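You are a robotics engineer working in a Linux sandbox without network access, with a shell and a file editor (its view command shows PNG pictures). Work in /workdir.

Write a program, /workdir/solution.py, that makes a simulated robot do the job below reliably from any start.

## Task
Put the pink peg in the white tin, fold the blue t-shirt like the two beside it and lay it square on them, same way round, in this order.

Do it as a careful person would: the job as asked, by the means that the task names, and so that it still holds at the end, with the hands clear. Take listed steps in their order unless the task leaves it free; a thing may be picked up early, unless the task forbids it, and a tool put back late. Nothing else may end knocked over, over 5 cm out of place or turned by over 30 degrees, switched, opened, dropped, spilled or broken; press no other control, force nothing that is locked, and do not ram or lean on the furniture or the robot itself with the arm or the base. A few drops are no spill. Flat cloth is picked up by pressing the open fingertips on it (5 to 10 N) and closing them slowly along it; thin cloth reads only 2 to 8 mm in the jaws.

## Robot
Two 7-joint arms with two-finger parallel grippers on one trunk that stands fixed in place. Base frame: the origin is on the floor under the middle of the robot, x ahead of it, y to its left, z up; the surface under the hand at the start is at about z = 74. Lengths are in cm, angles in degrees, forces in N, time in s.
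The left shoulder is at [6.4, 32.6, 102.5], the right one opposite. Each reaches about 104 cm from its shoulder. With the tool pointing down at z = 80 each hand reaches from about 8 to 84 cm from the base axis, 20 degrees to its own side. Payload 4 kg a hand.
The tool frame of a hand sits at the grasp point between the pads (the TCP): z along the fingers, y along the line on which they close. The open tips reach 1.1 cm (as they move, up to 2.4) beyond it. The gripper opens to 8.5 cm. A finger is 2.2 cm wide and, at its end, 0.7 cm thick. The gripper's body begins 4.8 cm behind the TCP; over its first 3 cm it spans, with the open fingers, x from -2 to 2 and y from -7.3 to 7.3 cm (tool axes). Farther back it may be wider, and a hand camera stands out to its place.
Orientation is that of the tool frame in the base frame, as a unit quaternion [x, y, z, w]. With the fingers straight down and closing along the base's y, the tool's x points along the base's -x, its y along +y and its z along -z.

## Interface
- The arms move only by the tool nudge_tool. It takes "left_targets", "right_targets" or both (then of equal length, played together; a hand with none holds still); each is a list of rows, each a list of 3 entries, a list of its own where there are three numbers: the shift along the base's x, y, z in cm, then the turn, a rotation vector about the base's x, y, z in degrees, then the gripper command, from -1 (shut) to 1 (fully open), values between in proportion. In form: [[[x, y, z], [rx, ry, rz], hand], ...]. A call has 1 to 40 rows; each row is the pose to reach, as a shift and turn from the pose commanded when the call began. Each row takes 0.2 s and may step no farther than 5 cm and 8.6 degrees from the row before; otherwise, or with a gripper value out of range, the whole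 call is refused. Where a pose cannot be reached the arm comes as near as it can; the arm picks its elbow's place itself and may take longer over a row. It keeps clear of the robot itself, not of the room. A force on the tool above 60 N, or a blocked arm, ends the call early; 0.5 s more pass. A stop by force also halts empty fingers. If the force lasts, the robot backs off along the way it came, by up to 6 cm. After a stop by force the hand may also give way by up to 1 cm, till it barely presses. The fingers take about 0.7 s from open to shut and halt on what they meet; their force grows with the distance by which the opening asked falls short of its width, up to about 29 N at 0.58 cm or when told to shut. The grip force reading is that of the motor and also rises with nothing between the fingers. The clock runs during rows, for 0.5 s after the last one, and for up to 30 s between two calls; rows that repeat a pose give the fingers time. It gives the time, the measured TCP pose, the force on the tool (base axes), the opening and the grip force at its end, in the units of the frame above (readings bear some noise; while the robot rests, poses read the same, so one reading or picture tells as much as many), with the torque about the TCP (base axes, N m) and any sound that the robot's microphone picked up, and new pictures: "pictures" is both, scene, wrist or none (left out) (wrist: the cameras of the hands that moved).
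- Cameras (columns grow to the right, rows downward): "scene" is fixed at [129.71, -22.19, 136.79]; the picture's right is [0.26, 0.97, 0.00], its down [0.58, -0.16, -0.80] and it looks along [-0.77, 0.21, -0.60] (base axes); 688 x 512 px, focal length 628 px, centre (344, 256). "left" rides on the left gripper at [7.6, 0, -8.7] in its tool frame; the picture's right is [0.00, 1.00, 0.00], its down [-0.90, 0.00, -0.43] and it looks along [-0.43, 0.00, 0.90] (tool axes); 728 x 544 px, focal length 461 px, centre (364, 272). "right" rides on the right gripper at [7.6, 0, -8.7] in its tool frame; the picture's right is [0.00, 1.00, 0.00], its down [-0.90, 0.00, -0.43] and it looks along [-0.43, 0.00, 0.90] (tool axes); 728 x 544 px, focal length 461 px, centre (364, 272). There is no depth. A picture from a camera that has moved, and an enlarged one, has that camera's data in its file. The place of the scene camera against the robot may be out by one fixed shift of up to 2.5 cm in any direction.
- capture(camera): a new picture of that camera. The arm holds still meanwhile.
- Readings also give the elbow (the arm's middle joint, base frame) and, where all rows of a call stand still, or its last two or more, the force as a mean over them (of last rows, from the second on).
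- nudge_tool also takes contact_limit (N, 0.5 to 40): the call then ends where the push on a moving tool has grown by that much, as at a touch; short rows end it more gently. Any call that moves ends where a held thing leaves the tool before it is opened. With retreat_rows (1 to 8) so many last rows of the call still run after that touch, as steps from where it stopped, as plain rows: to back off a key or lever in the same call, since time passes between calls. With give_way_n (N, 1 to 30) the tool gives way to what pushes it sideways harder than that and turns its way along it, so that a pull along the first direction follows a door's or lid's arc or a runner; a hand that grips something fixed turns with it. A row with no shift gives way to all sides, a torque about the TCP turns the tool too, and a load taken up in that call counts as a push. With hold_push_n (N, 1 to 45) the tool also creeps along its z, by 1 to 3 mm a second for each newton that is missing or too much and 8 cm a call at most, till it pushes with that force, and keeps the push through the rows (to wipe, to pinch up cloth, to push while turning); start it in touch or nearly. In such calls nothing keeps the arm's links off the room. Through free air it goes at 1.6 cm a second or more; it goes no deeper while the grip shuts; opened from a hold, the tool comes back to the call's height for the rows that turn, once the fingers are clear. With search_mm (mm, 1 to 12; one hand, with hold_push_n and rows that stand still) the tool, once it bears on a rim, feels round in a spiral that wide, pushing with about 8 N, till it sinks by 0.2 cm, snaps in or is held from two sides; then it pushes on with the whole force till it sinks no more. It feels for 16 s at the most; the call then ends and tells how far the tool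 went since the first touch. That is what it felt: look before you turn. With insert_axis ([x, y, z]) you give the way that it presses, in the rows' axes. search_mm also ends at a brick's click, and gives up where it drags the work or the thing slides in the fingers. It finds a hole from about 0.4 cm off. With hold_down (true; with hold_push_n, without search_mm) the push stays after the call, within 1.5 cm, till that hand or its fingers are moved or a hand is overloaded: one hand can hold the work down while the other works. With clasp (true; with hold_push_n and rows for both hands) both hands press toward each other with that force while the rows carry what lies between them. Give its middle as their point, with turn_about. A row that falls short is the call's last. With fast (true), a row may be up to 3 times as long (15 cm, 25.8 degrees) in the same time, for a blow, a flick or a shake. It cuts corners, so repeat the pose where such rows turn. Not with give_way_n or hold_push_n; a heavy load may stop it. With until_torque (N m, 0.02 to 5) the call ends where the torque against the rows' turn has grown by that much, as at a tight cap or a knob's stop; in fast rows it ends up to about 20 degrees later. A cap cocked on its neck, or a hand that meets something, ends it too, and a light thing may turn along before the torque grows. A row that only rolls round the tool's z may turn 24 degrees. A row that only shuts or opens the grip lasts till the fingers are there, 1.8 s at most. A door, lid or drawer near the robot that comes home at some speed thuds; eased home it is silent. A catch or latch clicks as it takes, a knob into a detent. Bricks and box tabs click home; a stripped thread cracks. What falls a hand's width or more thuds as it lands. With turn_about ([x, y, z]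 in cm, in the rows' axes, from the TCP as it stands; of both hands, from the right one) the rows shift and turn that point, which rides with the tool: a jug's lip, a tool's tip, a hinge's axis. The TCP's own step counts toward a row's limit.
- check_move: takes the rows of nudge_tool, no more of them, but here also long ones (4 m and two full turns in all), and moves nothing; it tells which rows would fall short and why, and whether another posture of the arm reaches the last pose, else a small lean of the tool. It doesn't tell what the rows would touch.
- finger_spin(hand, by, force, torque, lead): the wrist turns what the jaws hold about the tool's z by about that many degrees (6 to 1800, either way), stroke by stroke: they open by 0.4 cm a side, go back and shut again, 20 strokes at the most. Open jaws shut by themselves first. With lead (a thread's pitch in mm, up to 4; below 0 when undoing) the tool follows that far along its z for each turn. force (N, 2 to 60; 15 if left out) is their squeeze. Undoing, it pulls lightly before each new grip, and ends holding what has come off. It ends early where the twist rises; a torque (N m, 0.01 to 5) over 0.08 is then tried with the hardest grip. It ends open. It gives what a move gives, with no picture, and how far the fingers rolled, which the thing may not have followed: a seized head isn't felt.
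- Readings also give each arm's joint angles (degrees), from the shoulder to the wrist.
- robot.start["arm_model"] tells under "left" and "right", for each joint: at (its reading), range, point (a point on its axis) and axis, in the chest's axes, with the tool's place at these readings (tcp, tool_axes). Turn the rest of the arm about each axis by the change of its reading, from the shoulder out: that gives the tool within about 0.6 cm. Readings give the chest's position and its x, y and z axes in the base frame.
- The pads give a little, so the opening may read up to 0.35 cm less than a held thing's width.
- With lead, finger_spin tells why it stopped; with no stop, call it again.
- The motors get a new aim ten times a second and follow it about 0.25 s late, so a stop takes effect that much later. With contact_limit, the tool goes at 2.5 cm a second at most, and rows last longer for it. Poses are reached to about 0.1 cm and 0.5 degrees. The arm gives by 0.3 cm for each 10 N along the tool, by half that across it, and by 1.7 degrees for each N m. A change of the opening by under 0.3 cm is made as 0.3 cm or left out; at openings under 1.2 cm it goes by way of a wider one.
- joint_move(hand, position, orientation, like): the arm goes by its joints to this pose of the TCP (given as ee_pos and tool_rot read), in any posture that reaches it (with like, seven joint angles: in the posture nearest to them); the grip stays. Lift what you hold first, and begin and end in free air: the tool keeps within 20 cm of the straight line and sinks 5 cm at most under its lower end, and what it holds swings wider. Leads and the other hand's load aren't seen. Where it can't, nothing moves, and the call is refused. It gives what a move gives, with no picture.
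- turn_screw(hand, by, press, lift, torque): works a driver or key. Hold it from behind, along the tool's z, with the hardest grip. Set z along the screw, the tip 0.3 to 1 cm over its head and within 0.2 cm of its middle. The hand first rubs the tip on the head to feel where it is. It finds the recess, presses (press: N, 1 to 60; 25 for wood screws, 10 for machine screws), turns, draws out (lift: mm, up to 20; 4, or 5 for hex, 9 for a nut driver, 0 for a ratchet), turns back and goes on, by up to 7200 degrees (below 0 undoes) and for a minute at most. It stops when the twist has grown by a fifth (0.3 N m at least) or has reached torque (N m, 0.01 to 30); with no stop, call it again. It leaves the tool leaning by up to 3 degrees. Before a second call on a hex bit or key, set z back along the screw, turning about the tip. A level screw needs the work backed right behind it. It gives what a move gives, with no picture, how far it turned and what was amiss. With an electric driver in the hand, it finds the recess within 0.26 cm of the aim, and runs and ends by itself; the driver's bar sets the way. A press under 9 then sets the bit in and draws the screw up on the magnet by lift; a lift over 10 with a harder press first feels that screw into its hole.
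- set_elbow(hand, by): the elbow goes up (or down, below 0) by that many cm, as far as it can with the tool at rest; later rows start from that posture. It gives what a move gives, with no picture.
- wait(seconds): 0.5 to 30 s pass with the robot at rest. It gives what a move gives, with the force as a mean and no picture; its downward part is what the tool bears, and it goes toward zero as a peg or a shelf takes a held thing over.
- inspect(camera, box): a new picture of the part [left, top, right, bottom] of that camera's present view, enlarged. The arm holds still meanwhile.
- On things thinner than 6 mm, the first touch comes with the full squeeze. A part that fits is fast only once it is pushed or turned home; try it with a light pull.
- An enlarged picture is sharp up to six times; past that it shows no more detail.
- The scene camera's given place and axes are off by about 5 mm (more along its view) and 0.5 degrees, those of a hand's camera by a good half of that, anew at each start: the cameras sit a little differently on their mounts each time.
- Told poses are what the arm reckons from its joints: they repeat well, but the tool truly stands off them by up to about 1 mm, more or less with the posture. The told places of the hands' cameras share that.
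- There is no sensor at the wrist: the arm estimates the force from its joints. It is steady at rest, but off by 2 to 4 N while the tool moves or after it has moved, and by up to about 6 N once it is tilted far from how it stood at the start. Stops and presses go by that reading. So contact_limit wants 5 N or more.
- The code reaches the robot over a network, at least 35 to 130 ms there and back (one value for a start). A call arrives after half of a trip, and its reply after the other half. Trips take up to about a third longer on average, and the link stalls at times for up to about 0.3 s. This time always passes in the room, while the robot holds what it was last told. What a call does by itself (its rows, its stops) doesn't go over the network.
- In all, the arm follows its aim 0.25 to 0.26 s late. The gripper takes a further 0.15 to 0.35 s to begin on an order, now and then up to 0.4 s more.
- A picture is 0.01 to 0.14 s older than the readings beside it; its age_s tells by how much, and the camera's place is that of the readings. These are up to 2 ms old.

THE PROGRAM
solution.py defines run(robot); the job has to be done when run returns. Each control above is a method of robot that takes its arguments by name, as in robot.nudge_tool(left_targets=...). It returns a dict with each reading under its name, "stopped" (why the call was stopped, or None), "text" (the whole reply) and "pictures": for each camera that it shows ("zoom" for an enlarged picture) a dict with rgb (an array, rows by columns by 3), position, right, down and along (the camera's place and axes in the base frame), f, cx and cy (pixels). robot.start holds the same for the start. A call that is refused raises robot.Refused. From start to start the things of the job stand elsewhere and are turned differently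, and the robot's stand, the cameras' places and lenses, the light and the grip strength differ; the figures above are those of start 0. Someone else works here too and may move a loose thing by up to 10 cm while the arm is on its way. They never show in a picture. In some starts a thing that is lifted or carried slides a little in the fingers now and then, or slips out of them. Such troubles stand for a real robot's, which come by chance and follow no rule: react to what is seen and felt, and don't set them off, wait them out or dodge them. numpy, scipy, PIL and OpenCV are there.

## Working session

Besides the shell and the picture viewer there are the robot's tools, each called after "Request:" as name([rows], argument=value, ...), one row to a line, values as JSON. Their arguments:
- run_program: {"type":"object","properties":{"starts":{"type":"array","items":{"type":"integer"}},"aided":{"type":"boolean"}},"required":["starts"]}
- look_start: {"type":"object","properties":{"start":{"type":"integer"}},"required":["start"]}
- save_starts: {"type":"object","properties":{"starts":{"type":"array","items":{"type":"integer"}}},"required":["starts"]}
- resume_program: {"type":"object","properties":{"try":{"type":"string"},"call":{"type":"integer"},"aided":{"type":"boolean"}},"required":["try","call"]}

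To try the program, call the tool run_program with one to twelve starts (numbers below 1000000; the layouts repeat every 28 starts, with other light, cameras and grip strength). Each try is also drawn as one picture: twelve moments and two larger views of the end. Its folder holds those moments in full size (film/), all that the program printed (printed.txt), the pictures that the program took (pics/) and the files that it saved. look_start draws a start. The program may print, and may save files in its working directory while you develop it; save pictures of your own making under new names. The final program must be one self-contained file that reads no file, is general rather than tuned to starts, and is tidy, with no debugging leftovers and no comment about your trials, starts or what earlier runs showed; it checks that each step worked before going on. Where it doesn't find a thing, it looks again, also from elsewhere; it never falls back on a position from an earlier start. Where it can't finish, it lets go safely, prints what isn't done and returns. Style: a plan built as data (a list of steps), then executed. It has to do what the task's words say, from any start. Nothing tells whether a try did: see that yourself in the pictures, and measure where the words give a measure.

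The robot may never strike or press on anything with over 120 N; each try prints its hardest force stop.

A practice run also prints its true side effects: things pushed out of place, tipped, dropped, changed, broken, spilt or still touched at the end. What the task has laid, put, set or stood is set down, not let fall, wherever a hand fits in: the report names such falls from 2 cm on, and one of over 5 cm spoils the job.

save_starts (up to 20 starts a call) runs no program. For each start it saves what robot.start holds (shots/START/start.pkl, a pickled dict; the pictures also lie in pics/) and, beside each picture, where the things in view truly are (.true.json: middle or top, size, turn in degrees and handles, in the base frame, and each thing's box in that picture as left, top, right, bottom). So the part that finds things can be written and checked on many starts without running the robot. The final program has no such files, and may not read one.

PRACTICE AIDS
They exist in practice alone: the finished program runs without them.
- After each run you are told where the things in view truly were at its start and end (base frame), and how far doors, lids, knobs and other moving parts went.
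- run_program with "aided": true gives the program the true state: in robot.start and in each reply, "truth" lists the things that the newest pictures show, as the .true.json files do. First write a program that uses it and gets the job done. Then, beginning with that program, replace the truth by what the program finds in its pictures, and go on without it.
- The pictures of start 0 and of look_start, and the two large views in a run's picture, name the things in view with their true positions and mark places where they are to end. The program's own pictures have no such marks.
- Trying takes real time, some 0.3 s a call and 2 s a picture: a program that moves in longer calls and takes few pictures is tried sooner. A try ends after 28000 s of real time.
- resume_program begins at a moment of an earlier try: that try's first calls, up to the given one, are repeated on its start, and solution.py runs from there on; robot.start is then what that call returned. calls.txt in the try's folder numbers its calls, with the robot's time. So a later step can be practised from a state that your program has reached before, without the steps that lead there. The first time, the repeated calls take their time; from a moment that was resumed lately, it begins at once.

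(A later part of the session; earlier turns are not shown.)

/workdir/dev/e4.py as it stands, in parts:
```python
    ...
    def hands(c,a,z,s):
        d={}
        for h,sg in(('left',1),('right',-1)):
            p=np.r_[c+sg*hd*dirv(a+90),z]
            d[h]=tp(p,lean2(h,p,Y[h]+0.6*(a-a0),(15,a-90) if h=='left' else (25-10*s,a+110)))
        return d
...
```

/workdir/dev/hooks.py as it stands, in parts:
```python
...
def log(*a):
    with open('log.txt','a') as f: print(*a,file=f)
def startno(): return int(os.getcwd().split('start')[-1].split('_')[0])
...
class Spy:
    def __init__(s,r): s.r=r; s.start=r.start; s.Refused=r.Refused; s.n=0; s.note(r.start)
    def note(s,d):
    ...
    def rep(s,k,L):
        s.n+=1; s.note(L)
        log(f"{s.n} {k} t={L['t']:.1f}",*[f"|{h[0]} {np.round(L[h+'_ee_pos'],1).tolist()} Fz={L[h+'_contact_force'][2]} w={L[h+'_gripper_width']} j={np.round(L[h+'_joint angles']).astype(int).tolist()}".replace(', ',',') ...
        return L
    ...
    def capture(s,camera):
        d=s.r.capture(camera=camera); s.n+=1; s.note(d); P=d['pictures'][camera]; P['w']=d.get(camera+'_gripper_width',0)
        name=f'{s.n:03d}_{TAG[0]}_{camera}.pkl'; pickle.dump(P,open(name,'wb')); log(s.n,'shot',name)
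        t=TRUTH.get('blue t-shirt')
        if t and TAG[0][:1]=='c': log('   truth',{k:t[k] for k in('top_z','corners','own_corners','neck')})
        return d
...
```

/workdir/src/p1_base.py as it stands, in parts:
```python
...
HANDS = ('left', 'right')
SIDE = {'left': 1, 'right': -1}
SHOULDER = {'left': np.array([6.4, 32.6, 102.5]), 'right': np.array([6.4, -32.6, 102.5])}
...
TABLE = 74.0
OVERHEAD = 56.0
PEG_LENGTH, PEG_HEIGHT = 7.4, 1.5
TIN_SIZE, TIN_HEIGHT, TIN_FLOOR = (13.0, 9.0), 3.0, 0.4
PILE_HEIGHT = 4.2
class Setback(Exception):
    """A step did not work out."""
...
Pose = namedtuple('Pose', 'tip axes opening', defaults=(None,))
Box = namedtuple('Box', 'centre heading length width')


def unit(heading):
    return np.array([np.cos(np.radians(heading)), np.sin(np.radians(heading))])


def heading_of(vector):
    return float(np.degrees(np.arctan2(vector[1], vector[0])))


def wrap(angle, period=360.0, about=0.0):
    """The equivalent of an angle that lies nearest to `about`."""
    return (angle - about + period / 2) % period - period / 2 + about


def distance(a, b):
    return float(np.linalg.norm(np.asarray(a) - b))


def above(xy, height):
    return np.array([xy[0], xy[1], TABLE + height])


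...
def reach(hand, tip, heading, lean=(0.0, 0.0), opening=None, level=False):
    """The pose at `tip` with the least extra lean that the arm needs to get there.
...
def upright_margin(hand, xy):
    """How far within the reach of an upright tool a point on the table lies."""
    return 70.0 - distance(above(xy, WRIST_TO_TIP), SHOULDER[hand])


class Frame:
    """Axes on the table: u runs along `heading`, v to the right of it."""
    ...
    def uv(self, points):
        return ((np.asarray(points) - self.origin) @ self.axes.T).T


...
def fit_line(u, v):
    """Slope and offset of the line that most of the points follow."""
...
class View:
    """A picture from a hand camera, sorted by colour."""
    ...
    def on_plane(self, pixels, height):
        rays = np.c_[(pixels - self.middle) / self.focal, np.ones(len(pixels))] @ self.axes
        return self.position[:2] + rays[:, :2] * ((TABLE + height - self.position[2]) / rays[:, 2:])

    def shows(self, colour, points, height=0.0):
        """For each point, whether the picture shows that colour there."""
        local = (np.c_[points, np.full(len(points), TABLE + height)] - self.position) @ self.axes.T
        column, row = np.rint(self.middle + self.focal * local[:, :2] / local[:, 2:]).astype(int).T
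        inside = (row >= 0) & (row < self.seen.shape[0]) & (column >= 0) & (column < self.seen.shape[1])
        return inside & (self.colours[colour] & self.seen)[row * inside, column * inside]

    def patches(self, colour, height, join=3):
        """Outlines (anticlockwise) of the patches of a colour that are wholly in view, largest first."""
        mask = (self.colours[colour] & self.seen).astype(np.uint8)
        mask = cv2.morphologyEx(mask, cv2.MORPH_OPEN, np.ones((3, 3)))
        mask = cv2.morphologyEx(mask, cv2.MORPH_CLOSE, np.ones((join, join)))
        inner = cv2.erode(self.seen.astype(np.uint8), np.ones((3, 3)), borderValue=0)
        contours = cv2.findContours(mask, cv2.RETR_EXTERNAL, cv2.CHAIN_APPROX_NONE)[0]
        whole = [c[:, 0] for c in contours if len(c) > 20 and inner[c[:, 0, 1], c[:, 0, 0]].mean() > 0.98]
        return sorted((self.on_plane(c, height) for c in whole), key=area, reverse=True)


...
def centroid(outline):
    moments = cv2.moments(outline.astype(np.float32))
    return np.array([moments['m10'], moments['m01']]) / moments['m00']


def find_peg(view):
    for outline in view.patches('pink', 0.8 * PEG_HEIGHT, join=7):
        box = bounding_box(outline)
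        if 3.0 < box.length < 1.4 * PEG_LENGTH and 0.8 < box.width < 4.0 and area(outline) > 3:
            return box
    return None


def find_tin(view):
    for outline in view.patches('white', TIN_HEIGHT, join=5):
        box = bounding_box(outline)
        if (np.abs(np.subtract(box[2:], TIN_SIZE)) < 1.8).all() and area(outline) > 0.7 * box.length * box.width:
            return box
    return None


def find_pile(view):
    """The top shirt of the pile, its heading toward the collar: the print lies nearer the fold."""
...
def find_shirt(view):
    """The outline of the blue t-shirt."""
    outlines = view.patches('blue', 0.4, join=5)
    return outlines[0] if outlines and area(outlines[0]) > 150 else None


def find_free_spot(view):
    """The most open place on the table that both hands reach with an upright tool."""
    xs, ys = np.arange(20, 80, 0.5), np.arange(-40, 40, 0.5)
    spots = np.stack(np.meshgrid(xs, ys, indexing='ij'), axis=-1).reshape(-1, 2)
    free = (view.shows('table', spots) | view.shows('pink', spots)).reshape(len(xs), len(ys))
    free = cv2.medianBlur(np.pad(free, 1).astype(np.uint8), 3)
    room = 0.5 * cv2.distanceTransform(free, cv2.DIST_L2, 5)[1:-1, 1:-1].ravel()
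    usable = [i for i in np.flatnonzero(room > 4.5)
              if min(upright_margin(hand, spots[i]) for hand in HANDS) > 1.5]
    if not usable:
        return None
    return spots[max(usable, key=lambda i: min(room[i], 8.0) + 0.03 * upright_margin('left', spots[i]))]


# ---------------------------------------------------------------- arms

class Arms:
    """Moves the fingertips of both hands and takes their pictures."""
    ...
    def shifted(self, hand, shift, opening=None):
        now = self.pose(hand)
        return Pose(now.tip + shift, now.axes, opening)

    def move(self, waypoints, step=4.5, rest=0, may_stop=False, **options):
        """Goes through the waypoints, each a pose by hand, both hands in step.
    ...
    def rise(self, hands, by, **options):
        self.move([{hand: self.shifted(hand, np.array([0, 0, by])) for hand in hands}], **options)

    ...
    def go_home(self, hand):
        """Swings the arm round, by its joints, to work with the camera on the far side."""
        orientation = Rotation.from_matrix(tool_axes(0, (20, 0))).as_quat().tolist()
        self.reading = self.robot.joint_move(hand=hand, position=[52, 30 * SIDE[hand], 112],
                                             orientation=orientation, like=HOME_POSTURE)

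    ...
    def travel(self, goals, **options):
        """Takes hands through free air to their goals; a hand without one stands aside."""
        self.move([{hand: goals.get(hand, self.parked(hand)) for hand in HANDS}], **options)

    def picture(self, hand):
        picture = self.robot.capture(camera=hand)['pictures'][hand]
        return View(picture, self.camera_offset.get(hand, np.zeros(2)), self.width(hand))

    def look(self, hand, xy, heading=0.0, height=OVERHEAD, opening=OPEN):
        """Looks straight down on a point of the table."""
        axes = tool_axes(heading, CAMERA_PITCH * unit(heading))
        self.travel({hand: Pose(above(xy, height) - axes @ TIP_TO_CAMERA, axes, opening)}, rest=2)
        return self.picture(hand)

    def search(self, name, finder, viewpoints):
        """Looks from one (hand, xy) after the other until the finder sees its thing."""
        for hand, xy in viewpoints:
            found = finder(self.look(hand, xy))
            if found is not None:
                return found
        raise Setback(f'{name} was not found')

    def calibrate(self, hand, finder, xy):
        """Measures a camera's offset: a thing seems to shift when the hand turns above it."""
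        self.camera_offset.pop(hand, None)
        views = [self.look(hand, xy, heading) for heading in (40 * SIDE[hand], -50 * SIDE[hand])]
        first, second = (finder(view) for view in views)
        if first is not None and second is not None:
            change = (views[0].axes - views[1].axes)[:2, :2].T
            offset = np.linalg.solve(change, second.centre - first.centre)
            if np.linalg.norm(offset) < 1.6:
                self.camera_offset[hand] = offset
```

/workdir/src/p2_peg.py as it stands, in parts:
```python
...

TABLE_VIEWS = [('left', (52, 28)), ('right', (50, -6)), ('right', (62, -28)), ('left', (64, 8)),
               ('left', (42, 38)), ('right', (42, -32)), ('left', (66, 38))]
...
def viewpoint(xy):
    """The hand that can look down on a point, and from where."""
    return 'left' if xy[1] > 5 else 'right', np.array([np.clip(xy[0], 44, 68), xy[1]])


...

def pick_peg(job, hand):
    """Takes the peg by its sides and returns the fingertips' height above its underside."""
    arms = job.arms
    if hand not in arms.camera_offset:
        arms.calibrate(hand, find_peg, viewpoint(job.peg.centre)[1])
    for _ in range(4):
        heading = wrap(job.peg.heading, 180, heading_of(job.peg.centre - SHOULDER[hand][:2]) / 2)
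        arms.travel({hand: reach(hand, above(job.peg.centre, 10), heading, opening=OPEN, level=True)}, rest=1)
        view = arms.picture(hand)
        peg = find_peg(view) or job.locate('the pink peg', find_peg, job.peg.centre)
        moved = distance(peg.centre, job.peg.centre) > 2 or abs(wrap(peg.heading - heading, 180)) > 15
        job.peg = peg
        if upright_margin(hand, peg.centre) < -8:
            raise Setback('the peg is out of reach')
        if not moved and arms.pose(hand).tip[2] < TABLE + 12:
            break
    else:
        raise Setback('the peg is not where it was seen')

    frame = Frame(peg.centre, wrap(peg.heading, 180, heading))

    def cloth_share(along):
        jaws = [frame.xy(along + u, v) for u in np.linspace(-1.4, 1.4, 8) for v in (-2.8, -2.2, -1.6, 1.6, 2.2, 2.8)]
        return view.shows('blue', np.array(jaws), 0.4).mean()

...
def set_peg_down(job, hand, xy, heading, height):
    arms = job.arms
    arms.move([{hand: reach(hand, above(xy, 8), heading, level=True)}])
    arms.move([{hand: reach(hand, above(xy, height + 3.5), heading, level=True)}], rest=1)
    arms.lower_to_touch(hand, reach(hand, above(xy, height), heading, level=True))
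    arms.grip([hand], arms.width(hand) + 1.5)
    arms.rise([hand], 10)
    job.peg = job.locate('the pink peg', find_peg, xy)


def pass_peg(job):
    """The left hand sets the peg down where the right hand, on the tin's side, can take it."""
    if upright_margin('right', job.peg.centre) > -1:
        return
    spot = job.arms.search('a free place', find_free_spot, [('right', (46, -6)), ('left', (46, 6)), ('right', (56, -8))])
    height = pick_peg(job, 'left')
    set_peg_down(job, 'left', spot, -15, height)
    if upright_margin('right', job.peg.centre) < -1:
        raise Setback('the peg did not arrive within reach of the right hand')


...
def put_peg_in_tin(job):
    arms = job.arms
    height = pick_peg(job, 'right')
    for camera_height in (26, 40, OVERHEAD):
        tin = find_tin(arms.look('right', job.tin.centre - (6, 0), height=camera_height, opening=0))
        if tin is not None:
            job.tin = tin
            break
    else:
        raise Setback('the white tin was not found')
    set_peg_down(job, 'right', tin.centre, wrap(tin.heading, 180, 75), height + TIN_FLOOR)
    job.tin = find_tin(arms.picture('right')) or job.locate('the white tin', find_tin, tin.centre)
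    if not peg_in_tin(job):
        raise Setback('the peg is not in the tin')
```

View /workdir/view/out.png

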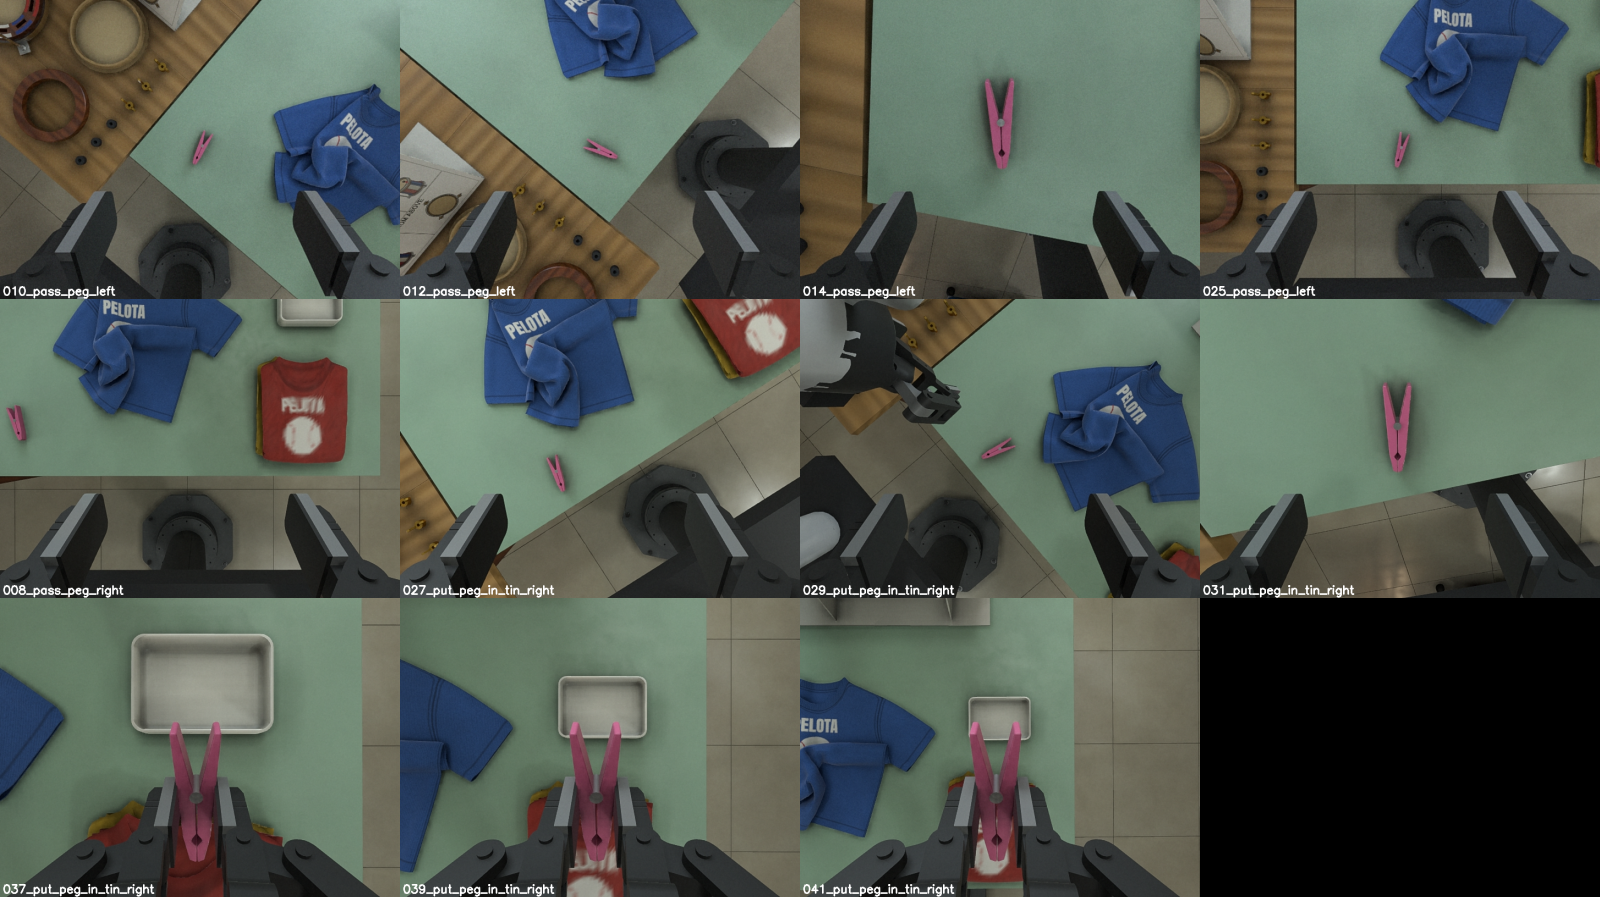

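```bash
cd /workdir; python - <<'E'
s=open('src/p1_base.py').read()
s=s.replace("def patches(self, colour, height, join=3):","def patches(self, colour, height, speck=3, join=3):")
s=s.replace("cv2.MORPH_OPEN, np.ones((3, 3)))","cv2.MORPH_OPEN, np.ones((speck, speck)))")
s=s.replace("view.patches('white', TIN_HEIGHT, join=5)","view.patches('white', TIN_HEIGHT, speck=9, join=5)")
a=s.index("def find_free_spot"); b=s.index("# ---------------------------------------------------------------- arms")
s=s[:a]+'''def corners_of(outline):
    """The corners of an outline and the turn at each of them, positive where it bulges."""
    corners = cv2.approxPolyDP(outline.astype(np.float32), 0.6, True)[:, 0].astype(float)
    edges = np.roll(corners, -1, axis=0) - corners
    headings = np.array([heading_of(edge) for edge in edges])
    return corners, wrap(headings - np.roll(headings, 1))


def sharp_corner(outline, corner):
    """Where the straight edges on both sides of a corner meet, and their headings away from it."""
    outline = np.roll(outline, -np.argmin(np.linalg.norm(outline - corner, axis=1)), axis=0)
    edges = []
    for points in (outline[::-1], outline):
        away = np.linalg.norm(points - corner, axis=1)
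        points = points[np.argmax(away > 1.2):max(np.argmax(away > 5.0), 3)]
        middle = points.mean(axis=0)
        direction = np.linalg.svd(points - middle)[2][0]
        edges.append((middle, direction * np.sign(direction @ (middle - corner))))
    (a, before), (b, after) = edges
    point = a + before * np.linalg.lstsq(np.c_[before, -after], b - a, rcond=None)[0][0]
    return Corner(point if distance(point, corner) < 1.2 else corner, heading_of(before), heading_of(after))


def free_side(outline):
    """The hem corner and the sleeve tip of a side of the shirt that lies free, or None.

    Going anticlockwise, such a side shows the hem corner, the side seam, the hollow of the
    armpit, and the two corners of the cuff, of which the second is the sleeve tip.
    """
    corners, turns = corners_of(outline)
    count, found = len(corners), []
    sharp = [i for i in range(count) if turns[i] > 42]
    for n, first in enumerate(sharp):
        hem, tip = sharp[n - 1], sharp[(n + 1) % len(sharp)]
        between = [(hem + k) % count for k in range(1, (first - hem) % count)]
        if not between:
            continue
        cuff = distance(corners[first], corners[tip])
        seam = max(distance(corners[hem], corners[i]) for i in between)
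        if 6 < cuff < 13 and 12 < seam < 30 and turns[between].sum() < -35:
            found.append((abs(cuff - 10) + abs(turns[hem] - 90) / 10 - seam / 5, hem, tip))
    if not found:
        return None
    _, hem, tip = min(found)
    return sharp_corner(outline, corners[hem]), sharp_corner(outline, corners[tip])


def find_free_spot(view):
    """The most open place on the table that lies well within the reach of both hands."""
    xs, ys = np.arange(20, 80, 0.5), np.arange(-40, 40, 0.5)
    spots = np.stack(np.meshgrid(xs, ys, indexing='ij'), axis=-1).reshape(-1, 2)
    free = (view.shows('table', spots) | view.shows('pink', spots)).reshape(len(xs), len(ys))
    free = cv2.medianBlur(np.pad(free, 1).astype(np.uint8), 3)
    room = 0.5 * cv2.distanceTransform(free, cv2.DIST_L2, 5)[1:-1, 1:-1].ravel()
    usable = [i for i in np.flatnonzero((room > 4.5) & (spots[:, 1] < RIGHT_HAND_LIMIT - 2))
              if min(upright_margin(hand, spots[i]) for hand in HANDS) > 0.5]
    if not usable:
        return None
    return spots[max(usable, key=lambda i: min(room[i], 7.5) - 0.03 * abs(spots[i, 1] + 4))]


'''+s[b:]
s=s.replace("Box = namedtuple('Box', 'centre heading length width')","Box = namedtuple('Box', 'centre heading length width')\nCorner = namedtuple('Corner', 'point before after')")
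s=s.replace("OVERHEAD = 56.0\n","OVERHEAD = 56.0\nRIGHT_HAND_LIMIT = 10.0\n")
open('src/p1_base.py','w').write(s)
s=open('src/p2_peg.py').read()
s=s.replace("""    if upright_margin('right', job.peg.centre) > -1:
        return
""","""    if peg_within_reach(job):
        return
""").replace("""    if upright_margin('right', job.peg.centre) < -1:
""","""    if not peg_within_reach(job):
""").replace('''def pass_peg(job):''','''def peg_within_reach(job):
    return job.peg.centre[1] < RIGHT_HAND_LIMIT and upright_margin('right', job.peg.centre) > -8


def pass_peg(job):''')
open('src/p2_peg.py','w').write(s)
E
cat src/p1_base.py src/p2_peg.py > /tmp/S.py
cat > dev/chk1.py <<'E'
import sys; sys.path.insert(0,'/tmp')
import S, numpy as np, pickle, glob, json, re
from numpy import array
np.set_printoptions(precision=2,suppress=True)
for R in sorted(glob.glob('runs/008_*')):
    s=int(R.split('start')[1]); T={}
    for c in ('scene','left','right'):
        for t in json.load(open(f'shots/{s}/pics/000_{c}.true.json'))['things']: T[t['name']]=t
    off=eval([l for l in open(R+'/log.txt') if l.startswith('offsets')][0][8:])
    def V(f):
        P=pickle.load(open(f,'rb')); return S.View(P,off.get(f.split('_')[-1][:-4],np.zeros(2)),P['w'])
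    out=[s]
    tc=np.array(T['pelota tin']['top'][:2])
    for f in sorted(glob.glob(R+'/*put_peg*'))[-3:]:
        b=S.find_tin(V(f)); out.append(None if b is None else (b.centre-tc).round(1).tolist())
    b=S.find_pile(V(glob.glob(R+'/*cloth_right*')[0])); r=T['folded red t-shirt']
    out+=['pile',b and (b.centre-r['centre'][:2],round(b.heading-r['yaw']-90,1),round(b.length,1),round(b.width,1))]
    o=S.find_shirt(V(glob.glob(R+'/*cloth_left*')[0])); oc=np.array(T['blue t-shirt']['own_corners'])[:,:2]
    fs=None if o is None else S.free_side(o)
    out+=['side',fs and [(c.point-t,round(c.before),round(c.after)) for c,t in zip(fs,oc[1:3])]]
    f=glob.glob(R+'/*pass_peg_right*'); out+=['spot',f and S.find_free_spot(V(f[0]))]
    print(*out)
for f in sorted(glob.glob('runs/007*/s1_left.pkl')):
    v=S.View(pickle.load(open(f,'rb')),np.zeros(2),8.5); v.seen[:]=True; o=S.find_shirt(v); print(f,S.free_side(o))
E
python dev/chk1.py | sed 's/array//g'
```

```text
0 [0.0, -0.0] [0.0, 0.0] [-0.0, 0.1] pile None side None spot [49.5 -7. ]
1 [-0.1, 0.2] [-0.1, 0.2] None pile None side None spot [ 51. -10.]
10 [-0.4, -0.3] [-0.3, -0.3] None pile None side None spot [ 51.5 -13.5]
14 None None pile None side None spot []
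15 [-0.1, -0.1] [-0.0, -0.0] [0.0, -0.0] pile None side None spot [48. -2.]
18 [-0.0, -0.0] [-0.1, -0.0] [-0.0, 0.0] pile None side None spot [56. -4.]
19 [-0.5, -0.0] [-0.4, 0.0] [-0.4, 0.1] pile None side None spot [ 50.5 -15. ]
2 [-0.4, 0.3] [-0.4, 0.3] [-0.3, 0.3] pile None side None spot [49.  -7.5]
22 [-0.1, -0.0] [0.0, -0.1] [0.1, -0.1] pile None side None spot [ 46.5 -11.5]
23 [0.2, 0.0] [0.2, 0.0] [0.2, -0.0] pile None side None spot [48. -4.]
24 [0.1, -0.0] [-0.1, -0.0] [0.0, -0.1] pile None side None spot [47.  -4.5]
27 [-0.1, 0.1] [-0.1, 0.0] [-0.1, 0.1] pile None side None spot [ 48.5 -17. ]
runs/007_start110/s1_left.pkl None
runs/007_start138/s1_left.pkl None
runs/007_start166/s1_left.pkl (Corner(point=([74.44, -7.6 ]), before=-170.28015965558959, after=99.63625448137746), Corner(point=([78.04, 19.52]), before=-133.33118999417493, after=128.66821916182698))
runs/007_start194/s1_left.pkl (Corner(point=([73.98, -6.79]), before=-171.03122349659583, after=100.79881061268557), Corner(point=([76.38, 19.73]), before=-123.76413273126447, after=120.4260427583946))
runs/007_start222/s1_left.pkl (Corner(point=([ 74.26, -11.29]), before=-178.9337137335934, after=92.46258231954081), Corner(point=([79.93, 17.  ]), before=-123.69049310318998, after=119.1306054753196))
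runs/007_start26/s1_left.pkl None
runs/007_start54/s1_left.pkl None
runs/007_start82/s1_left.pkl (Corner(point=([74.05, -5.95]), before=-168.3726949733236, after=102.01787105772908), Corner(point=([76.9 , 20.94]), before=-129.7367914930977, after=128.17984737119872))
```

```bash
cd /workdir; ls runs/008_start0/*cloth*; cat > /tmp/d.py <<'E'
import sys; sys.path.insert(0,'/tmp')
import S, numpy as np, pickle, glob, cv2
ims=[]
for f in sorted(glob.glob('runs/008_start[02]/*cloth*'))+['runs/007_start26/s1_left.pkl','runs/007_start110/s1_left.pkl']:
    P=pickle.load(open(f,'rb')); print(f,P.get('w')); v=S.View(P,np.zeros(2),P.get('w',8.5)); im=P['rgb'].copy()
    if '007' in f: v.seen[:]=True
    im[~v.seen]//=2
    for c in('blue','red'):
        m=v.colours[c].astype(np.uint8); im[m-cv2.erode(m,np.ones((3,3)))>0]=(255,255,0)
    o=S.find_shirt(v)
    if o is not None: c,t=S.corners_of(o); print(np.c_[c,t].round(0).astype(int).tolist())
    ims.append(im)
cv2.imwrite('view/out.png',cv2.resize(np.vstack([np.hstack(ims[:3]),np.hstack(ims[3:])]),None,fx=.7,fy=.7)[...,::-1])
E
python /tmp/d.py
```

```text
runs/008_start0/045_cloth_right.pkl
runs/008_start0/047_cloth_left.pkl
runs/008_start0/045_cloth_right.pkl 0
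runs/008_start0/047_cloth_left.pkl 0
runs/008_start2/045_cloth_right.pkl 0
runs/008_start2/047_cloth_left.pkl 0
runs/007_start26/s1_left.pkl None
[[57, 33, 43], [52, 31, -31], [47, 32, 45], [43, 29, 62], [50, -12, 89], [74, -9, 89], [71, 16, -102], [75, 16, 69], [78, 21, 65], [72, 28, 31]]
runs/007_start110/s1_left.pkl None
[[60, 31, 46], [56, 30, -29], [49, 31, 41], [44, 27, 70], [47, 13, -6], [50, -13, 89], [54, -13, 16], [59, -11, -25], [73, -11, 38], [74, -11, 58], [73, 13, -106], [76, 12, 73], [79, 17, 59], [74, 25, 35]]
```

View /workdir/view/out.png

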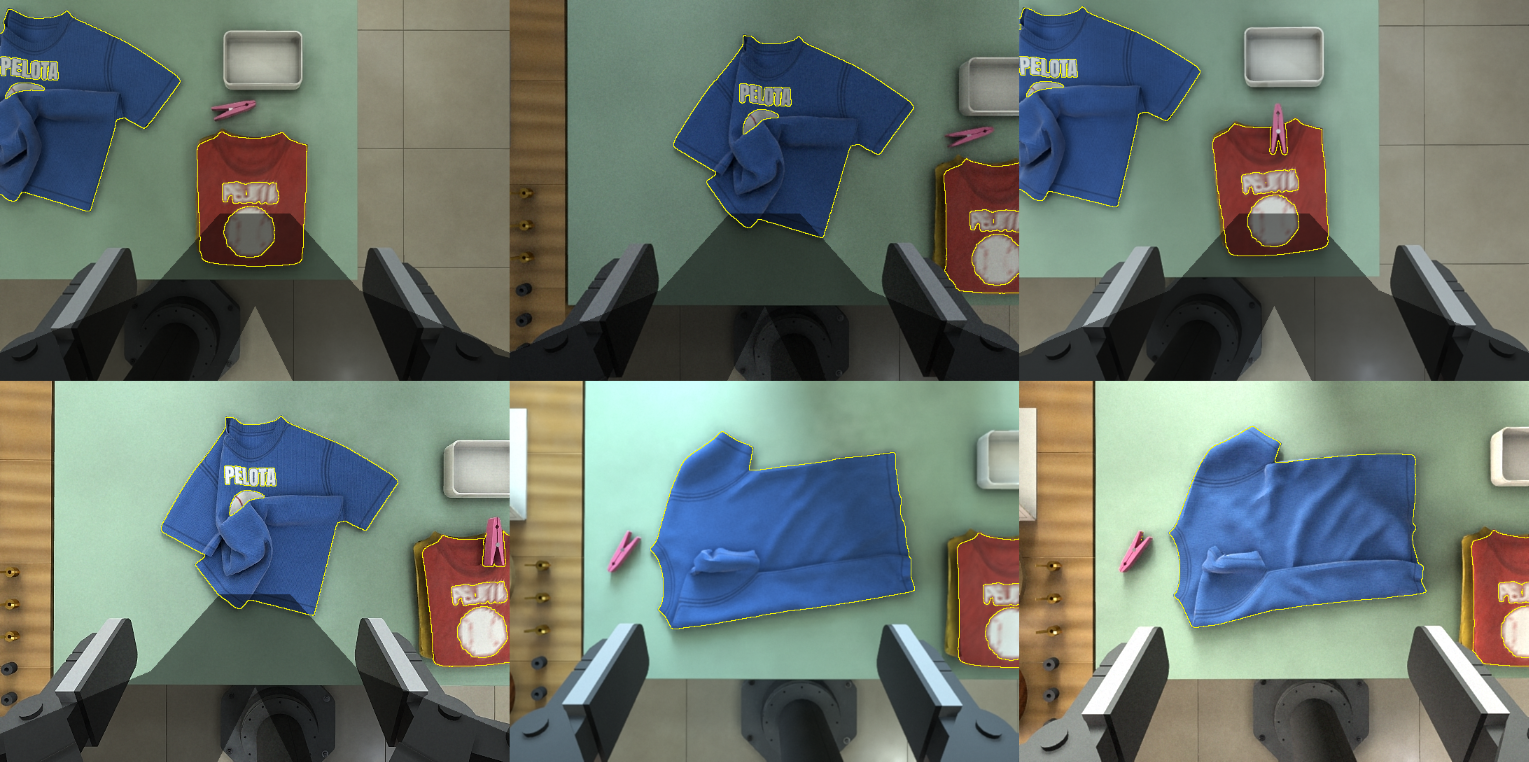

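```bash
cd /workdir; sed -i "s/P\['w'\]=d.get(camera+'_gripper_width',0)/P['w']=s.L[camera+'_gripper_width']/; s/s.n+=1; s.note(L)/s.n+=1; s.note(L); s.L=L/; s/s.n=0; s.note(r.start)/s.n=0; s.note(r.start); s.L=r.start/" dev/hooks.py
sed -i "s/,P\['w'\])/,1.85 if f in sorted(glob.glob(R+'\/*put_peg*'))[-3:] else 8.5)/" dev/chk1.py; sed -i 's/if 6 < cuff < 13/if 4 < cuff < 13/' src/p1_base.py; cat src/p1_base.py src/p2_peg.py > /tmp/S.py; python dev/chk1.py | sed 's/array//g' | cut -c1-200
```

```text
0 [0.0, -0.0] [0.0, 0.0] [-0.0, 0.1] pile (([-0.14,  0.16]), np.float64(0.4), 21.7, 17.8) side [(([0.05, 0.12]), 73, -17), (([-0.75, -0.93]), 143, 56)] spot [47.  -5.5]
1 [-0.1, 0.2] [-0.1, 0.2] None pile (([-0.2 ,  0.25]), np.float64(0.2), 21.7, 17.9) side [(([0.03, 0.05]), 78, -11), (([-0.53, -1.24]), 149, 61)] spot [47. -9.]
10 [-0.4, -0.3] [-0.3, -0.3] None pile (([-0.38, -0.2 ]), np.float64(0.7), 21.6, 17.6) side [(([-0.1 ,  0.03]), 77, -13), (([-0.74, -1.33]), 147, 59)] spot [ 47.  -11.5]
14 None None pile (([-0.15, -0.05]), np.float64(1.6), 21.6, 17.7) side [(([-0.13,  0.82]), 78, -12), (([-1.17, -0.2 ]), 148, 60)] spot []
15 [-0.1, -0.1] [-0.0, -0.0] [0.0, -0.0] pile None side None spot [48. -2.]
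18 [-0.0, -0.0] [-0.1, -0.0] [-0.0, 0.0] pile None side None spot [56. -4.]
19 [-0.5, -0.0] [-0.4, 0.0] [-0.4, 0.1] pile None side [(([-0.27,  0.11]), 74, -15), (([-0.88, -1.06]), 145, 57)] spot [ 47.  -14.5]
2 [-0.4, 0.3] [-0.4, 0.3] [-0.3, 0.4] pile (([-0.59,  0.37]), np.float64(1.4), 21.7, 17.9) side [(([0.18, 0.23]), 76, -14), (([-0.67, -0.82]), 146, 58)] spot [47. -6.]
22 [-0.1, -0.0] [0.0, -0.1] [0.1, -0.1] pile (([0.06, 0.03]), np.float64(0.8), 21.6, 17.8) side None spot [37.  -5.5]
23 [0.2, 0.0] [0.2, 0.0] [0.2, -0.0] pile (([ 0.02, -0.1 ]), np.float64(1.8), 21.8, 18.0) side [(([-0.07,  0.08]), 81, -10), (([-0.7 , -1.19]), 151, 63)] spot [42. -4.]
24 [0.1, -0.0] [-0.1, -0.0] [0.0, -0.1] pile (([-0.03, -0.18]), np.float64(0.6), 21.5, 17.9) side None spot [42. -4.]
27 [-0.1, 0.1] [-0.1, 0.0] [-0.1, 0.1] pile (([-0.25,  0.07]), np.float64(1.7), 21.8, 17.9) side None spot [40.  -8.5]
runs/007_start110/s1_left.pkl (Corner(point=([ 73.93, -11.15]), before=-179.26674676347943, after=88.84763991081647), Corner(point=([78.84, 17.06]), before=-121.09397674893523, after=118.8718144046681
runs/007_start138/s1_left.pkl (Corner(point=([75.47, -8.84]), before=-172.71488327141074, after=98.47096006438615), Corner(point=([78.13, 20.26]), before=-112.87409951675643, after=124.5394130031425))
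runs/007_start166/s1_left.pkl (Corner(point=([74.44, -7.6 ]), before=-170.28015965558959, after=99.63625448137746), Corner(point=([78.04, 19.52]), before=-133.33118999417493, after=128.66821916182698)
runs/007_start194/s1_left.pkl (Corner(point=([73.98, -6.79]), before=-171.03122349659583, after=100.79881061268557), Corner(point=([76.38, 19.73]), before=-123.76413273126447, after=120.4260427583946)
runs/007_start222/s1_left.pkl (Corner(point=([ 74.26, -11.29]), before=-178.9337137335934, after=92.46258231954081), Corner(point=([79.93, 17.  ]), before=-123.69049310318998, after=119.1306054753196)
runs/007_start26/s1_left.pkl (Corner(point=([73.98, -8.74]), before=-173.74761000807055, after=97.66436379016736), Corner(point=([77.37, 21.01]), before=-116.22790220603605, after=126.48847865544717))
runs/007_start54/s1_left.pkl (Corner(point=([74.66, -7.33]), before=-169.51196960361776, after=101.35267717519271), Corner(point=([77.4 , 18.75]), before=-130.12788257462708, after=126.24839728723639)
runs/007_start82/s1_left.pkl (Corner(point=([74.05, -5.95]), before=-168.3726949733236, after=102.01787105772908), Corner(point=([76.9 , 20.94]), before=-129.7367914930977, after=128.17984737119872))
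```

```bash
cd /workdir; python - <<'E'
s=open('src/p1_base.py').read()
# search with re-centring moves to Job.locate
a=s.index("    def search(self"); b=s.index("    def calibrate(self")
s=s[:a]+s[b:]
s=s.replace('''    def patches(self''','''    def middle_of(self, colour):
        """The middle of all that shows in a colour, whole or not; None if there is little of it."""
        mask = cv2.erode((self.colours[colour] & self.seen).astype(np.uint8), np.ones((5, 5)))
        rows, columns = np.nonzero(mask)
        return self.on_plane(np.c_[columns, rows], 1.0).mean(axis=0) if len(rows) > 60 else None

    def patches(self''')
s=s.replace("""            return box
    return None


def find_tin""","""            return box
    return None


def peg_centroid(view):
    peg = find_peg(view)
    outlines = view.patches('pink', 0.8 * PEG_HEIGHT, join=7)
    return peg and min((centroid(cv2.convexHull(outline.astype(np.float32))) for outline in outlines),
                       key=lambda middle: distance(middle, peg.centre))


def find_tin""")
s=s.replace("second.centre - first.centre","second - first")
s=s.replace('''def find_free_spot(view):''','''def find_table_edge(view):
    """The x of the table's near edge."""
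    xs = np.arange(15.0, 60.0, 0.5)
    edges = []
    for y in view.position[1] + np.arange(-14.0, 14.1, 2.0):
        green = view.shows('table', np.c_[xs, np.full(len(xs), y)])
        runs = np.convolve(green, np.ones(4), 'valid') == 4
        if runs.any():
            edges.append(xs[np.argmax(runs)])
    return float(np.percentile(edges, 25)) if len(edges) > 4 else None


def find_free_spot(view):''')
open('src/p1_base.py','w').write(s)
s=open('src/p2_peg.py').read()
a=s.index("TABLE_VIEWS"); b=s.index("def pick_peg")
s=s[:a]+'''TABLE_VIEWS = [(52, 28), (46, -6), (62, -28), (64, 8), (42, 38), (42, -32), (66, 38)]


class Job:
    """The arms, and what has been found out about the things on the table."""

    def __init__(self, robot):
        self.arms = Arms(robot)
        self.view = self.peg = self.tin = self.pile = self.table_edge = None

    def look_at(self, xy):
        """Looks down on a point with the hand of that side."""
        self.view = self.arms.look('left' if xy[1] > 2 else 'right', within_sight(xy))
        return self.view

    def locate(self, name, finder, near, colour=None):
        """Finds a thing: where it is expected, where some of its colour shows, then all over the table."""
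        for xy in [near] + sorted(TABLE_VIEWS, key=lambda xy: distance(xy, near)):
            found = finder(self.look_at(xy))
            glimpse = None if found is not None or colour is None else self.view.middle_of(colour)
            if glimpse is not None:
                found = finder(self.look_at(glimpse - (9, 0)))
            if found is not None:
                return found
        raise Setback(f'{name} was not found')

    def locate_peg(self, near):
        self.peg = self.locate('the pink peg', find_peg, near, 'pink')

    def locate_tin(self, near):
        self.tin = self.locate('the white tin', find_tin, near)

    def locate_pile(self, near):
        self.pile = self.locate('the pile', find_pile, near, 'red')

    def locate_shirt(self, near):
        return self.locate('the blue t-shirt', find_shirt, near, 'blue')


def within_sight(xy):
    return np.clip(xy, (41, -42), (68, 44))


def get_ready(job):
    for hand in HANDS:
        job.arms.go_home(hand)


def survey(job):
    job.locate_tin((60, -28))
    job.table_edge = job.locate("the table's edge", find_table_edge, (46, -6))
    job.locate_peg((52, 28))


'''+s[b:]
s=s.replace("arms.calibrate(hand, find_peg, viewpoint(job.peg.centre)[1])","arms.calibrate(hand, peg_centroid, within_sight(job.peg.centre))")
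s=s.replace("""        peg = find_peg(view) or job.locate('the pink peg', find_peg, job.peg.centre)
        moved = distance(peg.centre, job.peg.centre) > 2 or abs(wrap(peg.heading - heading, 180)) > 15
        job.peg = peg
        if upright_margin(hand, peg.centre) < -8:
            raise Setback('the peg is out of reach')
        if not moved and arms.pose(hand).tip[2] < TABLE + 12:
            break
""","""        expected, peg = job.peg, find_peg(view)
        if peg is None:
            job.locate_peg(expected.centre)
        else:
            job.peg = peg
            if distance(peg.centre, expected.centre) < 2.5 and abs(wrap(peg.heading - heading, 180)) < 15:
                break
        if hand == 'right' and not peg_within_reach(job):
            raise Setback('the peg is out of reach of the right hand')
""")
s=s.replace("    job.peg = job.locate('the pink peg', find_peg, xy)","    job.locate_peg(xy)")
s=s.replace("""job.arms.search('a free place', find_free_spot, [('right', (46, -6)), ('left', (46, 6)), ('right', (56, -8))])""","""job.locate('a free place on the table', find_free_spot, (46, -6))""")
s=s.replace("""    job.tin = find_tin(arms.picture('right')) or job.locate('the white tin', find_tin, tin.centre)
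""","""    job.tin = find_tin(job.view) or job.tin
""")
open('src/p2_peg.py','w').write(s)
E
cat > src/p3_cloth.py <<'E'
# ---------------------------------------------------------------- the t-shirt

K = dict(c=2.8, d=0.85, DU=31.3, dv=8.0, vt=28.0, extra=1.5, turn1=1.0, sweep1=0.0,
         c2=1.8, d2=1.2, lean2=25, end2=0.0, sweep2=4.5, hs2=1.9, hh2=1.3, open2=3.0, arc2=0.9,
         w3=4.0, in3=1.6, side3=1.6, end3=0.0, sweep3=4.0, h3=2.8, arc3=0.8, lean3=20,
         w4=6.0, in4=2.3, side4=2.0)

Grip = namedtuple('Grip', 'xy heading lean', defaults=((0.0, 0.0),))

SHIRT_LENGTH = 43.3
LAY_HEADING = 100.0
JAW = 3.5


def unmoved(view, outline, xy):
    """Whether a close look shows the cloth round a point as its outline has it."""
    spots = xy + np.array([(a, b) for a in np.arange(-5, 5.1, 0.5) for b in np.arange(-5, 5.1, 0.5)])
    depth = np.array([cv2.pointPolygonTest(outline.astype(np.float32), tuple(spot), True) for spot in spots])
    bare = view.shows('table', spots[depth > 1.2], 0.4).sum()
    covered = view.shows('blue', spots[depth < -2.5], 0.4).sum()
    return bare + covered < 15


def pinch(job, outline, grips, opening=JAW, least=0.12, thickness=0.3):
    """Presses the open fingertips on the cloth and closes them along it."""
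    arms = job.arms
    poses = {hand: reach(hand, above(grip.xy, thickness), grip.heading, grip.lean, opening, level=True)
             for hand, grip in grips.items()}

    def raised(height):
        lifted = {}
        for hand, pose in poses.items():
            slant = pose.axes[:2, 2]
            lifted[hand] = pose._replace(tip=pose.tip + np.r_[1.1 * slant, height + 1.1 * np.linalg.norm(slant)])
        return lifted

    arms.travel(raised(9), rest=1)
    if not all(unmoved(arms.picture(hand), outline, grip.xy) for hand, grip in grips.items()):
        raise Setback('the t-shirt is not where it was seen')
    arms.move([raised(3), raised(0.3)])
    arms.grip(grips, opening, rest=2, hold_push_n=7)
    arms.grip(grips, 0, hold_push_n=7)
    if min(arms.width(hand) for hand in grips) < least:
        raise Setback('a pinch took too little cloth')


def release(job, opening, sweep=(0.0, 0.0)):
    """Opens both hands, strokes the pinched edge out flat along `sweep`, and lifts them clear."""
    arms = job.arms
    arms.grip(HANDS, opening)
    arms.move([{hand: arms.shifted(hand, np.r_[sweep, height]) for hand in HANDS} for height in (0, 2.5)], step=1.5)
    arms.rise(HANDS, 7)


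def spread_and_fold_first_side(job):
    """Hangs the shirt out by one side, lays it face down toward the robot and folds that side in."""
    arms = job.arms
    job.locate_pile((48, -28))
    outline = job.locate_shirt((50, 10))
    side = free_side(outline)
    if side is None:
        raise Setback('no side of the t-shirt lies free')
    hem, sleeve = side
    grips = {'right': Grip(hem.point + 1.3 * (unit(hem.before) + unit(hem.after)), hem.after)}
    xy = sleeve.point + K['c'] * unit(sleeve.after) + K['d'] * unit(sleeve.before)
    heading = heading_of(xy - SHOULDER['left'][:2]) - 10
    grips['left'] = Grip(xy, heading, 10 * unit(heading))
    pinch(job, outline, grips)

    pile = Frame(job.pile.centre, job.pile.heading)
    pile_side = max(pile.xy(u * job.pile.length, v * job.pile.width)[1] for u in (-0.5, 0.5) for v in (-0.5, 0.5))
    middle = np.array([max(51.0, job.table_edge + 15.5), max(8.0, pile_side + 10.5 + SHIRT_LENGTH / 2)])
    frame = Frame(middle - SHIRT_LENGTH / 2 * unit(LAY_HEADING), LAY_HEADING)
    forward = unit(LAY_HEADING - 90)
    span, lead = K['DU'], K['dv']
    final = {'left': 25 + K['turn1'] * (heading + LAY_HEADING + 61 - sleeve.after - 25), 'right': 45 + K['turn1'] * 55}

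    def hands(hem_v, hem_height, sleeve_v, sleeve_height, lean=0.0, turned=0.0, slack=0.0):
        places = {'right': above(frame.xy(1.3 + slack, hem_v), hem_height),
                  'left': above(frame.xy(1.3 + span - slack, sleeve_v), sleeve_height)}
        start = {'left': 25.0, 'right': 45.0}
        return {hand: reach(hand, places[hand], start[hand] + turned * (final[hand] - start[hand]), lean * forward)
                for hand in HANDS}

    def hanging(v, height, lean, slack=0.0):
        return hands(v, height, v, height + lead, lean, slack=slack)

    far = K['vt']
    halfway = (grips['left'].xy + frame.xy(1.3 + span, far - 4)) / 2
    arms.move([{'left': arms.shifted('left', np.array([-1, 2, 10])), 'right': arms.shifted('right', np.array([0, 0, 6]))}])
    arms.move([{'left': reach('left', above(halfway, 28), 0, (30, 0)),
                'right': reach('right', above(halfway - 30 * unit(40), 22), 15, 15 * unit(15))},
               hanging(far - 3, 42.5, 42, 0.3), hanging(far, 42, 45, 0.3)], rest=3)
    edge = -13.0
    arms.move([hanging(far, 37.5, 45, 0.3), hanging(far - 9, 30, 40, 0.2), hanging(edge + 4, 5, 8),
               hands(edge, 1.5, edge - lead, 3)], step=3.5)
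    folding = []
    for angle in np.radians(np.arange(30, 181, 30)):
        share = (1 - np.cos(angle)) / 2
        folding.append(hands(edge + 7.1 * share, 1.2 + 3.2 * np.sin(angle),
                             edge - lead + (7.1 + 2 * lead + K['extra']) * share, 1.2 + (3.5 + lead) * np.sin(angle),
                             turned=angle / np.pi))
    arms.move(folding, step=3.5)
    release(job, 4.0, K['sweep1'] * forward)
    job.frame = frame


def fold_second_side(job):
    arms, frame = job.arms, job.frame
    outline = job.locate_shirt(frame.xy(SHIRT_LENGTH / 2, -7))
    u, v = frame.uv(outline)
    near = (v < -5) & (u > 3) & (u < 36)
    slope, offset = fit_line(u[near], v[near])
    frame = Frame(frame.xy(0, offset), frame.heading - np.degrees(np.arctan(slope)))
    u, v = frame.uv(outline)
    hem = sharp_corner(outline, outline[np.argmax(v - u)])
    sleeve = sharp_corner(outline, outline[np.argmax(v + 0.15 * u)])
    top = u.max()
    collar = v[u > top - 1.2]
    log('M1 hem', frame.uv(hem.point).round(1), 'tip', frame.uv(sleeve.point).round(1), 'top', round(top, 1), 'collar',
        round(collar.min(), 1), round(collar.max(), 1), 'line', round(frame.heading, 1), round(offset, 1))
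    width = 18.6
    points = {'right': hem.point + 1.3 * (unit(hem.before) + unit(hem.after)),
              'left': sleeve.point + K['c2'] * unit(sleeve.after) + K['d2'] * unit(sleeve.before)}
    back = -unit(frame.heading - 90)
    headings = {'left': frame.heading - 180 + 10, 'right': frame.heading}
    pinch(job, outline, {hand: Grip(points[hand], headings[hand]) for hand in HANDS})

    start = {hand: frame.uv(points[hand]) for hand in HANDS}
    flat = {'right': start['right'],
            'left': np.array([top - 11.0 + 0.48 * K['c2'] - 0.87 * K['d2'], start['right'][1] + 10.9 - 0.87 * K['c2'] - 0.48 * K['d2']])}
    landing = {'left': K['hs2'], 'right': K['hh2']}
    folding = []
    for angle in np.radians([25, 50, 75, 100, 125, 150, 180]):
        share, stretch = (1 - np.cos(angle)) / 2, min(1.0, angle / np.radians(75))
        waypoint = {}
        for hand in HANDS:
            point = start[hand] + stretch * (flat[hand] - start[hand])
            radius = flat[hand][1] - 1.5 - width
            end = width - radius - (K['end2'] if hand == 'left' else 0)
            tip = above(frame.xy(point[0], point[1] + share * (end - point[1])),
                        0.5 + share * (landing[hand] - 0.5) + K['arc2'] * radius * np.sin(angle))
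            waypoint[hand] = reach(hand, tip, headings[hand] - (10 * share if hand == 'left' else 0), -K['lean2'] * share * back)
        folding.append(waypoint)
    arms.rise(HANDS, 1.0)
    arms.move(folding, step=3.5)
    release(job, K['open2'], K['sweep2'] * back)
    job.frame = Frame(frame.xy(0, width / 2), frame.heading)


def measure_strip(job, first, last):
    """Looks at the shirt and returns its outline, a frame along its middle and its width."""
    frame = job.frame
    outline = job.locate_shirt(frame.xy((first + last) / 2, -6))
    u, v = frame.uv(outline)
    body = (u > first) & (u < last)
    near, far = (fit_line(u[body & side], v[body & side]) for side in (v < 0, v > 0))
    slope, offset = (near + far) / 2
    frame = Frame(frame.xy(0, offset), frame.heading - np.degrees(np.arctan(slope)))
    log('M width', np.polyval(far - near, [first, last]).round(1), 'head', round(frame.heading, 1))
    return outline, frame, np.polyval(far - near, [first, last])


def fold_in_half(job):
    arms = job.arms
    outline, frame, widths = measure_strip(job, 4, 36)
    u, v = frame.uv(outline)
    hem, top = np.median(u[(u < 10) & (np.abs(v) < 7)]), u.max()
    start = {}
    for hand in HANDS:
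        across = SIDE[hand] * (widths[1] / 2 - K['side3'])
        start[hand] = np.array([u[np.abs(v - across) < 0.5].max() - K['in3'], across])
    log('M2 hem', round(hem, 1), 'top', round(top, 1), start)
    heading = frame.heading - 90
    headings = {'left': heading, 'right': heading + 8}
    leans = {'left': np.zeros(2), 'right': 24 * unit(headings['right'])}
    pinch(job, outline, {hand: Grip(frame.xy(*start[hand]), headings[hand], leans[hand]) for hand in HANDS}, K['w3'])
    along = unit(frame.heading)
    folding = []
    for angle in np.radians(np.arange(20, 181, 20)):
        share, waypoint = (1 - np.cos(angle)) / 2, {}
        for hand in HANDS:
            end = hem + (top - start[hand][0]) + 0.5 + K['end3']
            radius = (start[hand][0] - end) / 2
            tip = above(frame.xy(start[hand][0] - 2 * radius * share, start[hand][1]),
                        0.5 + share * (K['h3'] - 0.5) + K['arc3'] * radius * np.sin(angle))
            waypoint[hand] = reach(hand, tip, headings[hand], leans[hand] + K['lean3'] * share * along)
        folding.append(waypoint)
    arms.rise(HANDS, 1.0)
    arms.move(folding, step=3.5)
    release(job, 3.0, -K['sweep3'] * along)
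    job.frame = Frame(frame.xy(hem, 0), frame.heading)


def lay_on_pile(job):
    arms = job.arms
    job.locate_pile(job.pile.centre - (3, 0))
    outline, frame, widths = measure_strip(job, 4, 17)
    u, v = frame.uv(outline)
    start = {}
    for hand in HANDS:
        across = SIDE[hand] * (widths[0] / 2 - K['side4'])
        start[hand] = np.array([u[np.abs(v - across) < 0.5].min() + K['in4'], across])
    log('M3', u.min().round(1), u.max().round(1), start)
    headings = {'left': frame.heading - 135, 'right': frame.heading - 45}
    tilts = {'left': 10, 'right': 25}
    pinch(job, outline, {hand: Grip(frame.xy(*start[hand]), headings[hand], tilts[hand] * unit(headings[hand]))
                         for hand in HANDS}, K['w4'], thickness=0.6)
    held = (start['left'] + start['right']) / 2
    half_span, hang = (start['left'][1] - start['right'][1]) / 2 - 0.3, u.max() - held[0]
    source, goal = frame.heading - 180, job.pile.heading
    pile = Frame(job.pile.centre, goal)

    def hands(middle, height, share):
        heading, waypoint = source + share * (goal - source), {}
        leans = {'left': 15 * unit(heading - 90), 'right': (25 - 10 * share) * unit(heading + 110)}
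        for hand in HANDS:
            tip = above(middle + SIDE[hand] * half_span * unit(heading + 90), height)
            waypoint[hand] = reach(hand, tip, headings[hand] + 0.6 * (heading - source), leans[hand])
        return waypoint

    def drawn(by):
        return frame.xy(held[0] + by, held[1])

    end = hang - (u.max() - u.min()) / 2 + 0.3
    arms.move([hands(drawn(4), 10, 0), hands(drawn(12), 24, 0), hands((drawn(12) + pile.xy(-8, 0)) / 2, 30, 0.5),
               hands(pile.xy(-9, 0), 29, 1)], step=3, rest=2)
    arms.move([hands(pile.xy(-9, 0), PILE_HEIGHT + hang - 0.5, 1), hands(pile.xy(-4, 0), PILE_HEIGHT + hang - 4, 1),
               hands(pile.xy(end - 3, 0), PILE_HEIGHT + 4.3, 1), hands(pile.xy(end, 0), PILE_HEIGHT + 1.3, 1)], step=2.5)
    release(job, 4.5)
    job.look_at(job.pile.centre)


E
cat > dev/t2.py <<'E'
VAR=[{},
 dict(extra=0,sweep2=0,sweep3=0),
 dict(extra=3,c=1.8,d=1.2,dv=8.7,DU=30.6,sweep2=4.5,hs2=1.4,hh2=1.0,h3=2.2),
 dict(turn1=0,vt=31,end2=2,lean2=0,lean3=0,w3=3.5,in3=2.4),
 dict(DU=32.7,dv=8.5,c2=2.8,d2=1.0,arc2=1.0,end2=1.5,w3=4.5,arc3=0.95),
 dict(DU=30,dv=6.5,sweep1=2,sweep2=7,open2=4.5,sweep3=6),
]
def run(robot):
    job=Job(Spy(robot)); K.update(VAR[startno()//28%len(VAR)]); log(K)
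    for n,f in enumerate((get_ready,survey,pass_peg,put_peg_in_tin,spread_and_fold_first_side,fold_second_side,fold_in_half,lay_on_pile)):
        TAG[0]=f.__name__[:6] if n<4 else f'c{n-3}'; log('==',f.__name__)
        try: f(job)
        except Setback as e: log('SETBACK',e); print('SETBACK',f.__name__,e); break
    log('offsets',job.arms.camera_offset)
E
cat src/p1_base.py src/p2_peg.py src/p3_cloth.py dev/hooks.py dev/t2.py > solution.py; python -c "import solution"; python -m pyflakes solution.py 2>/dev/null
```

```text
(no output)
```

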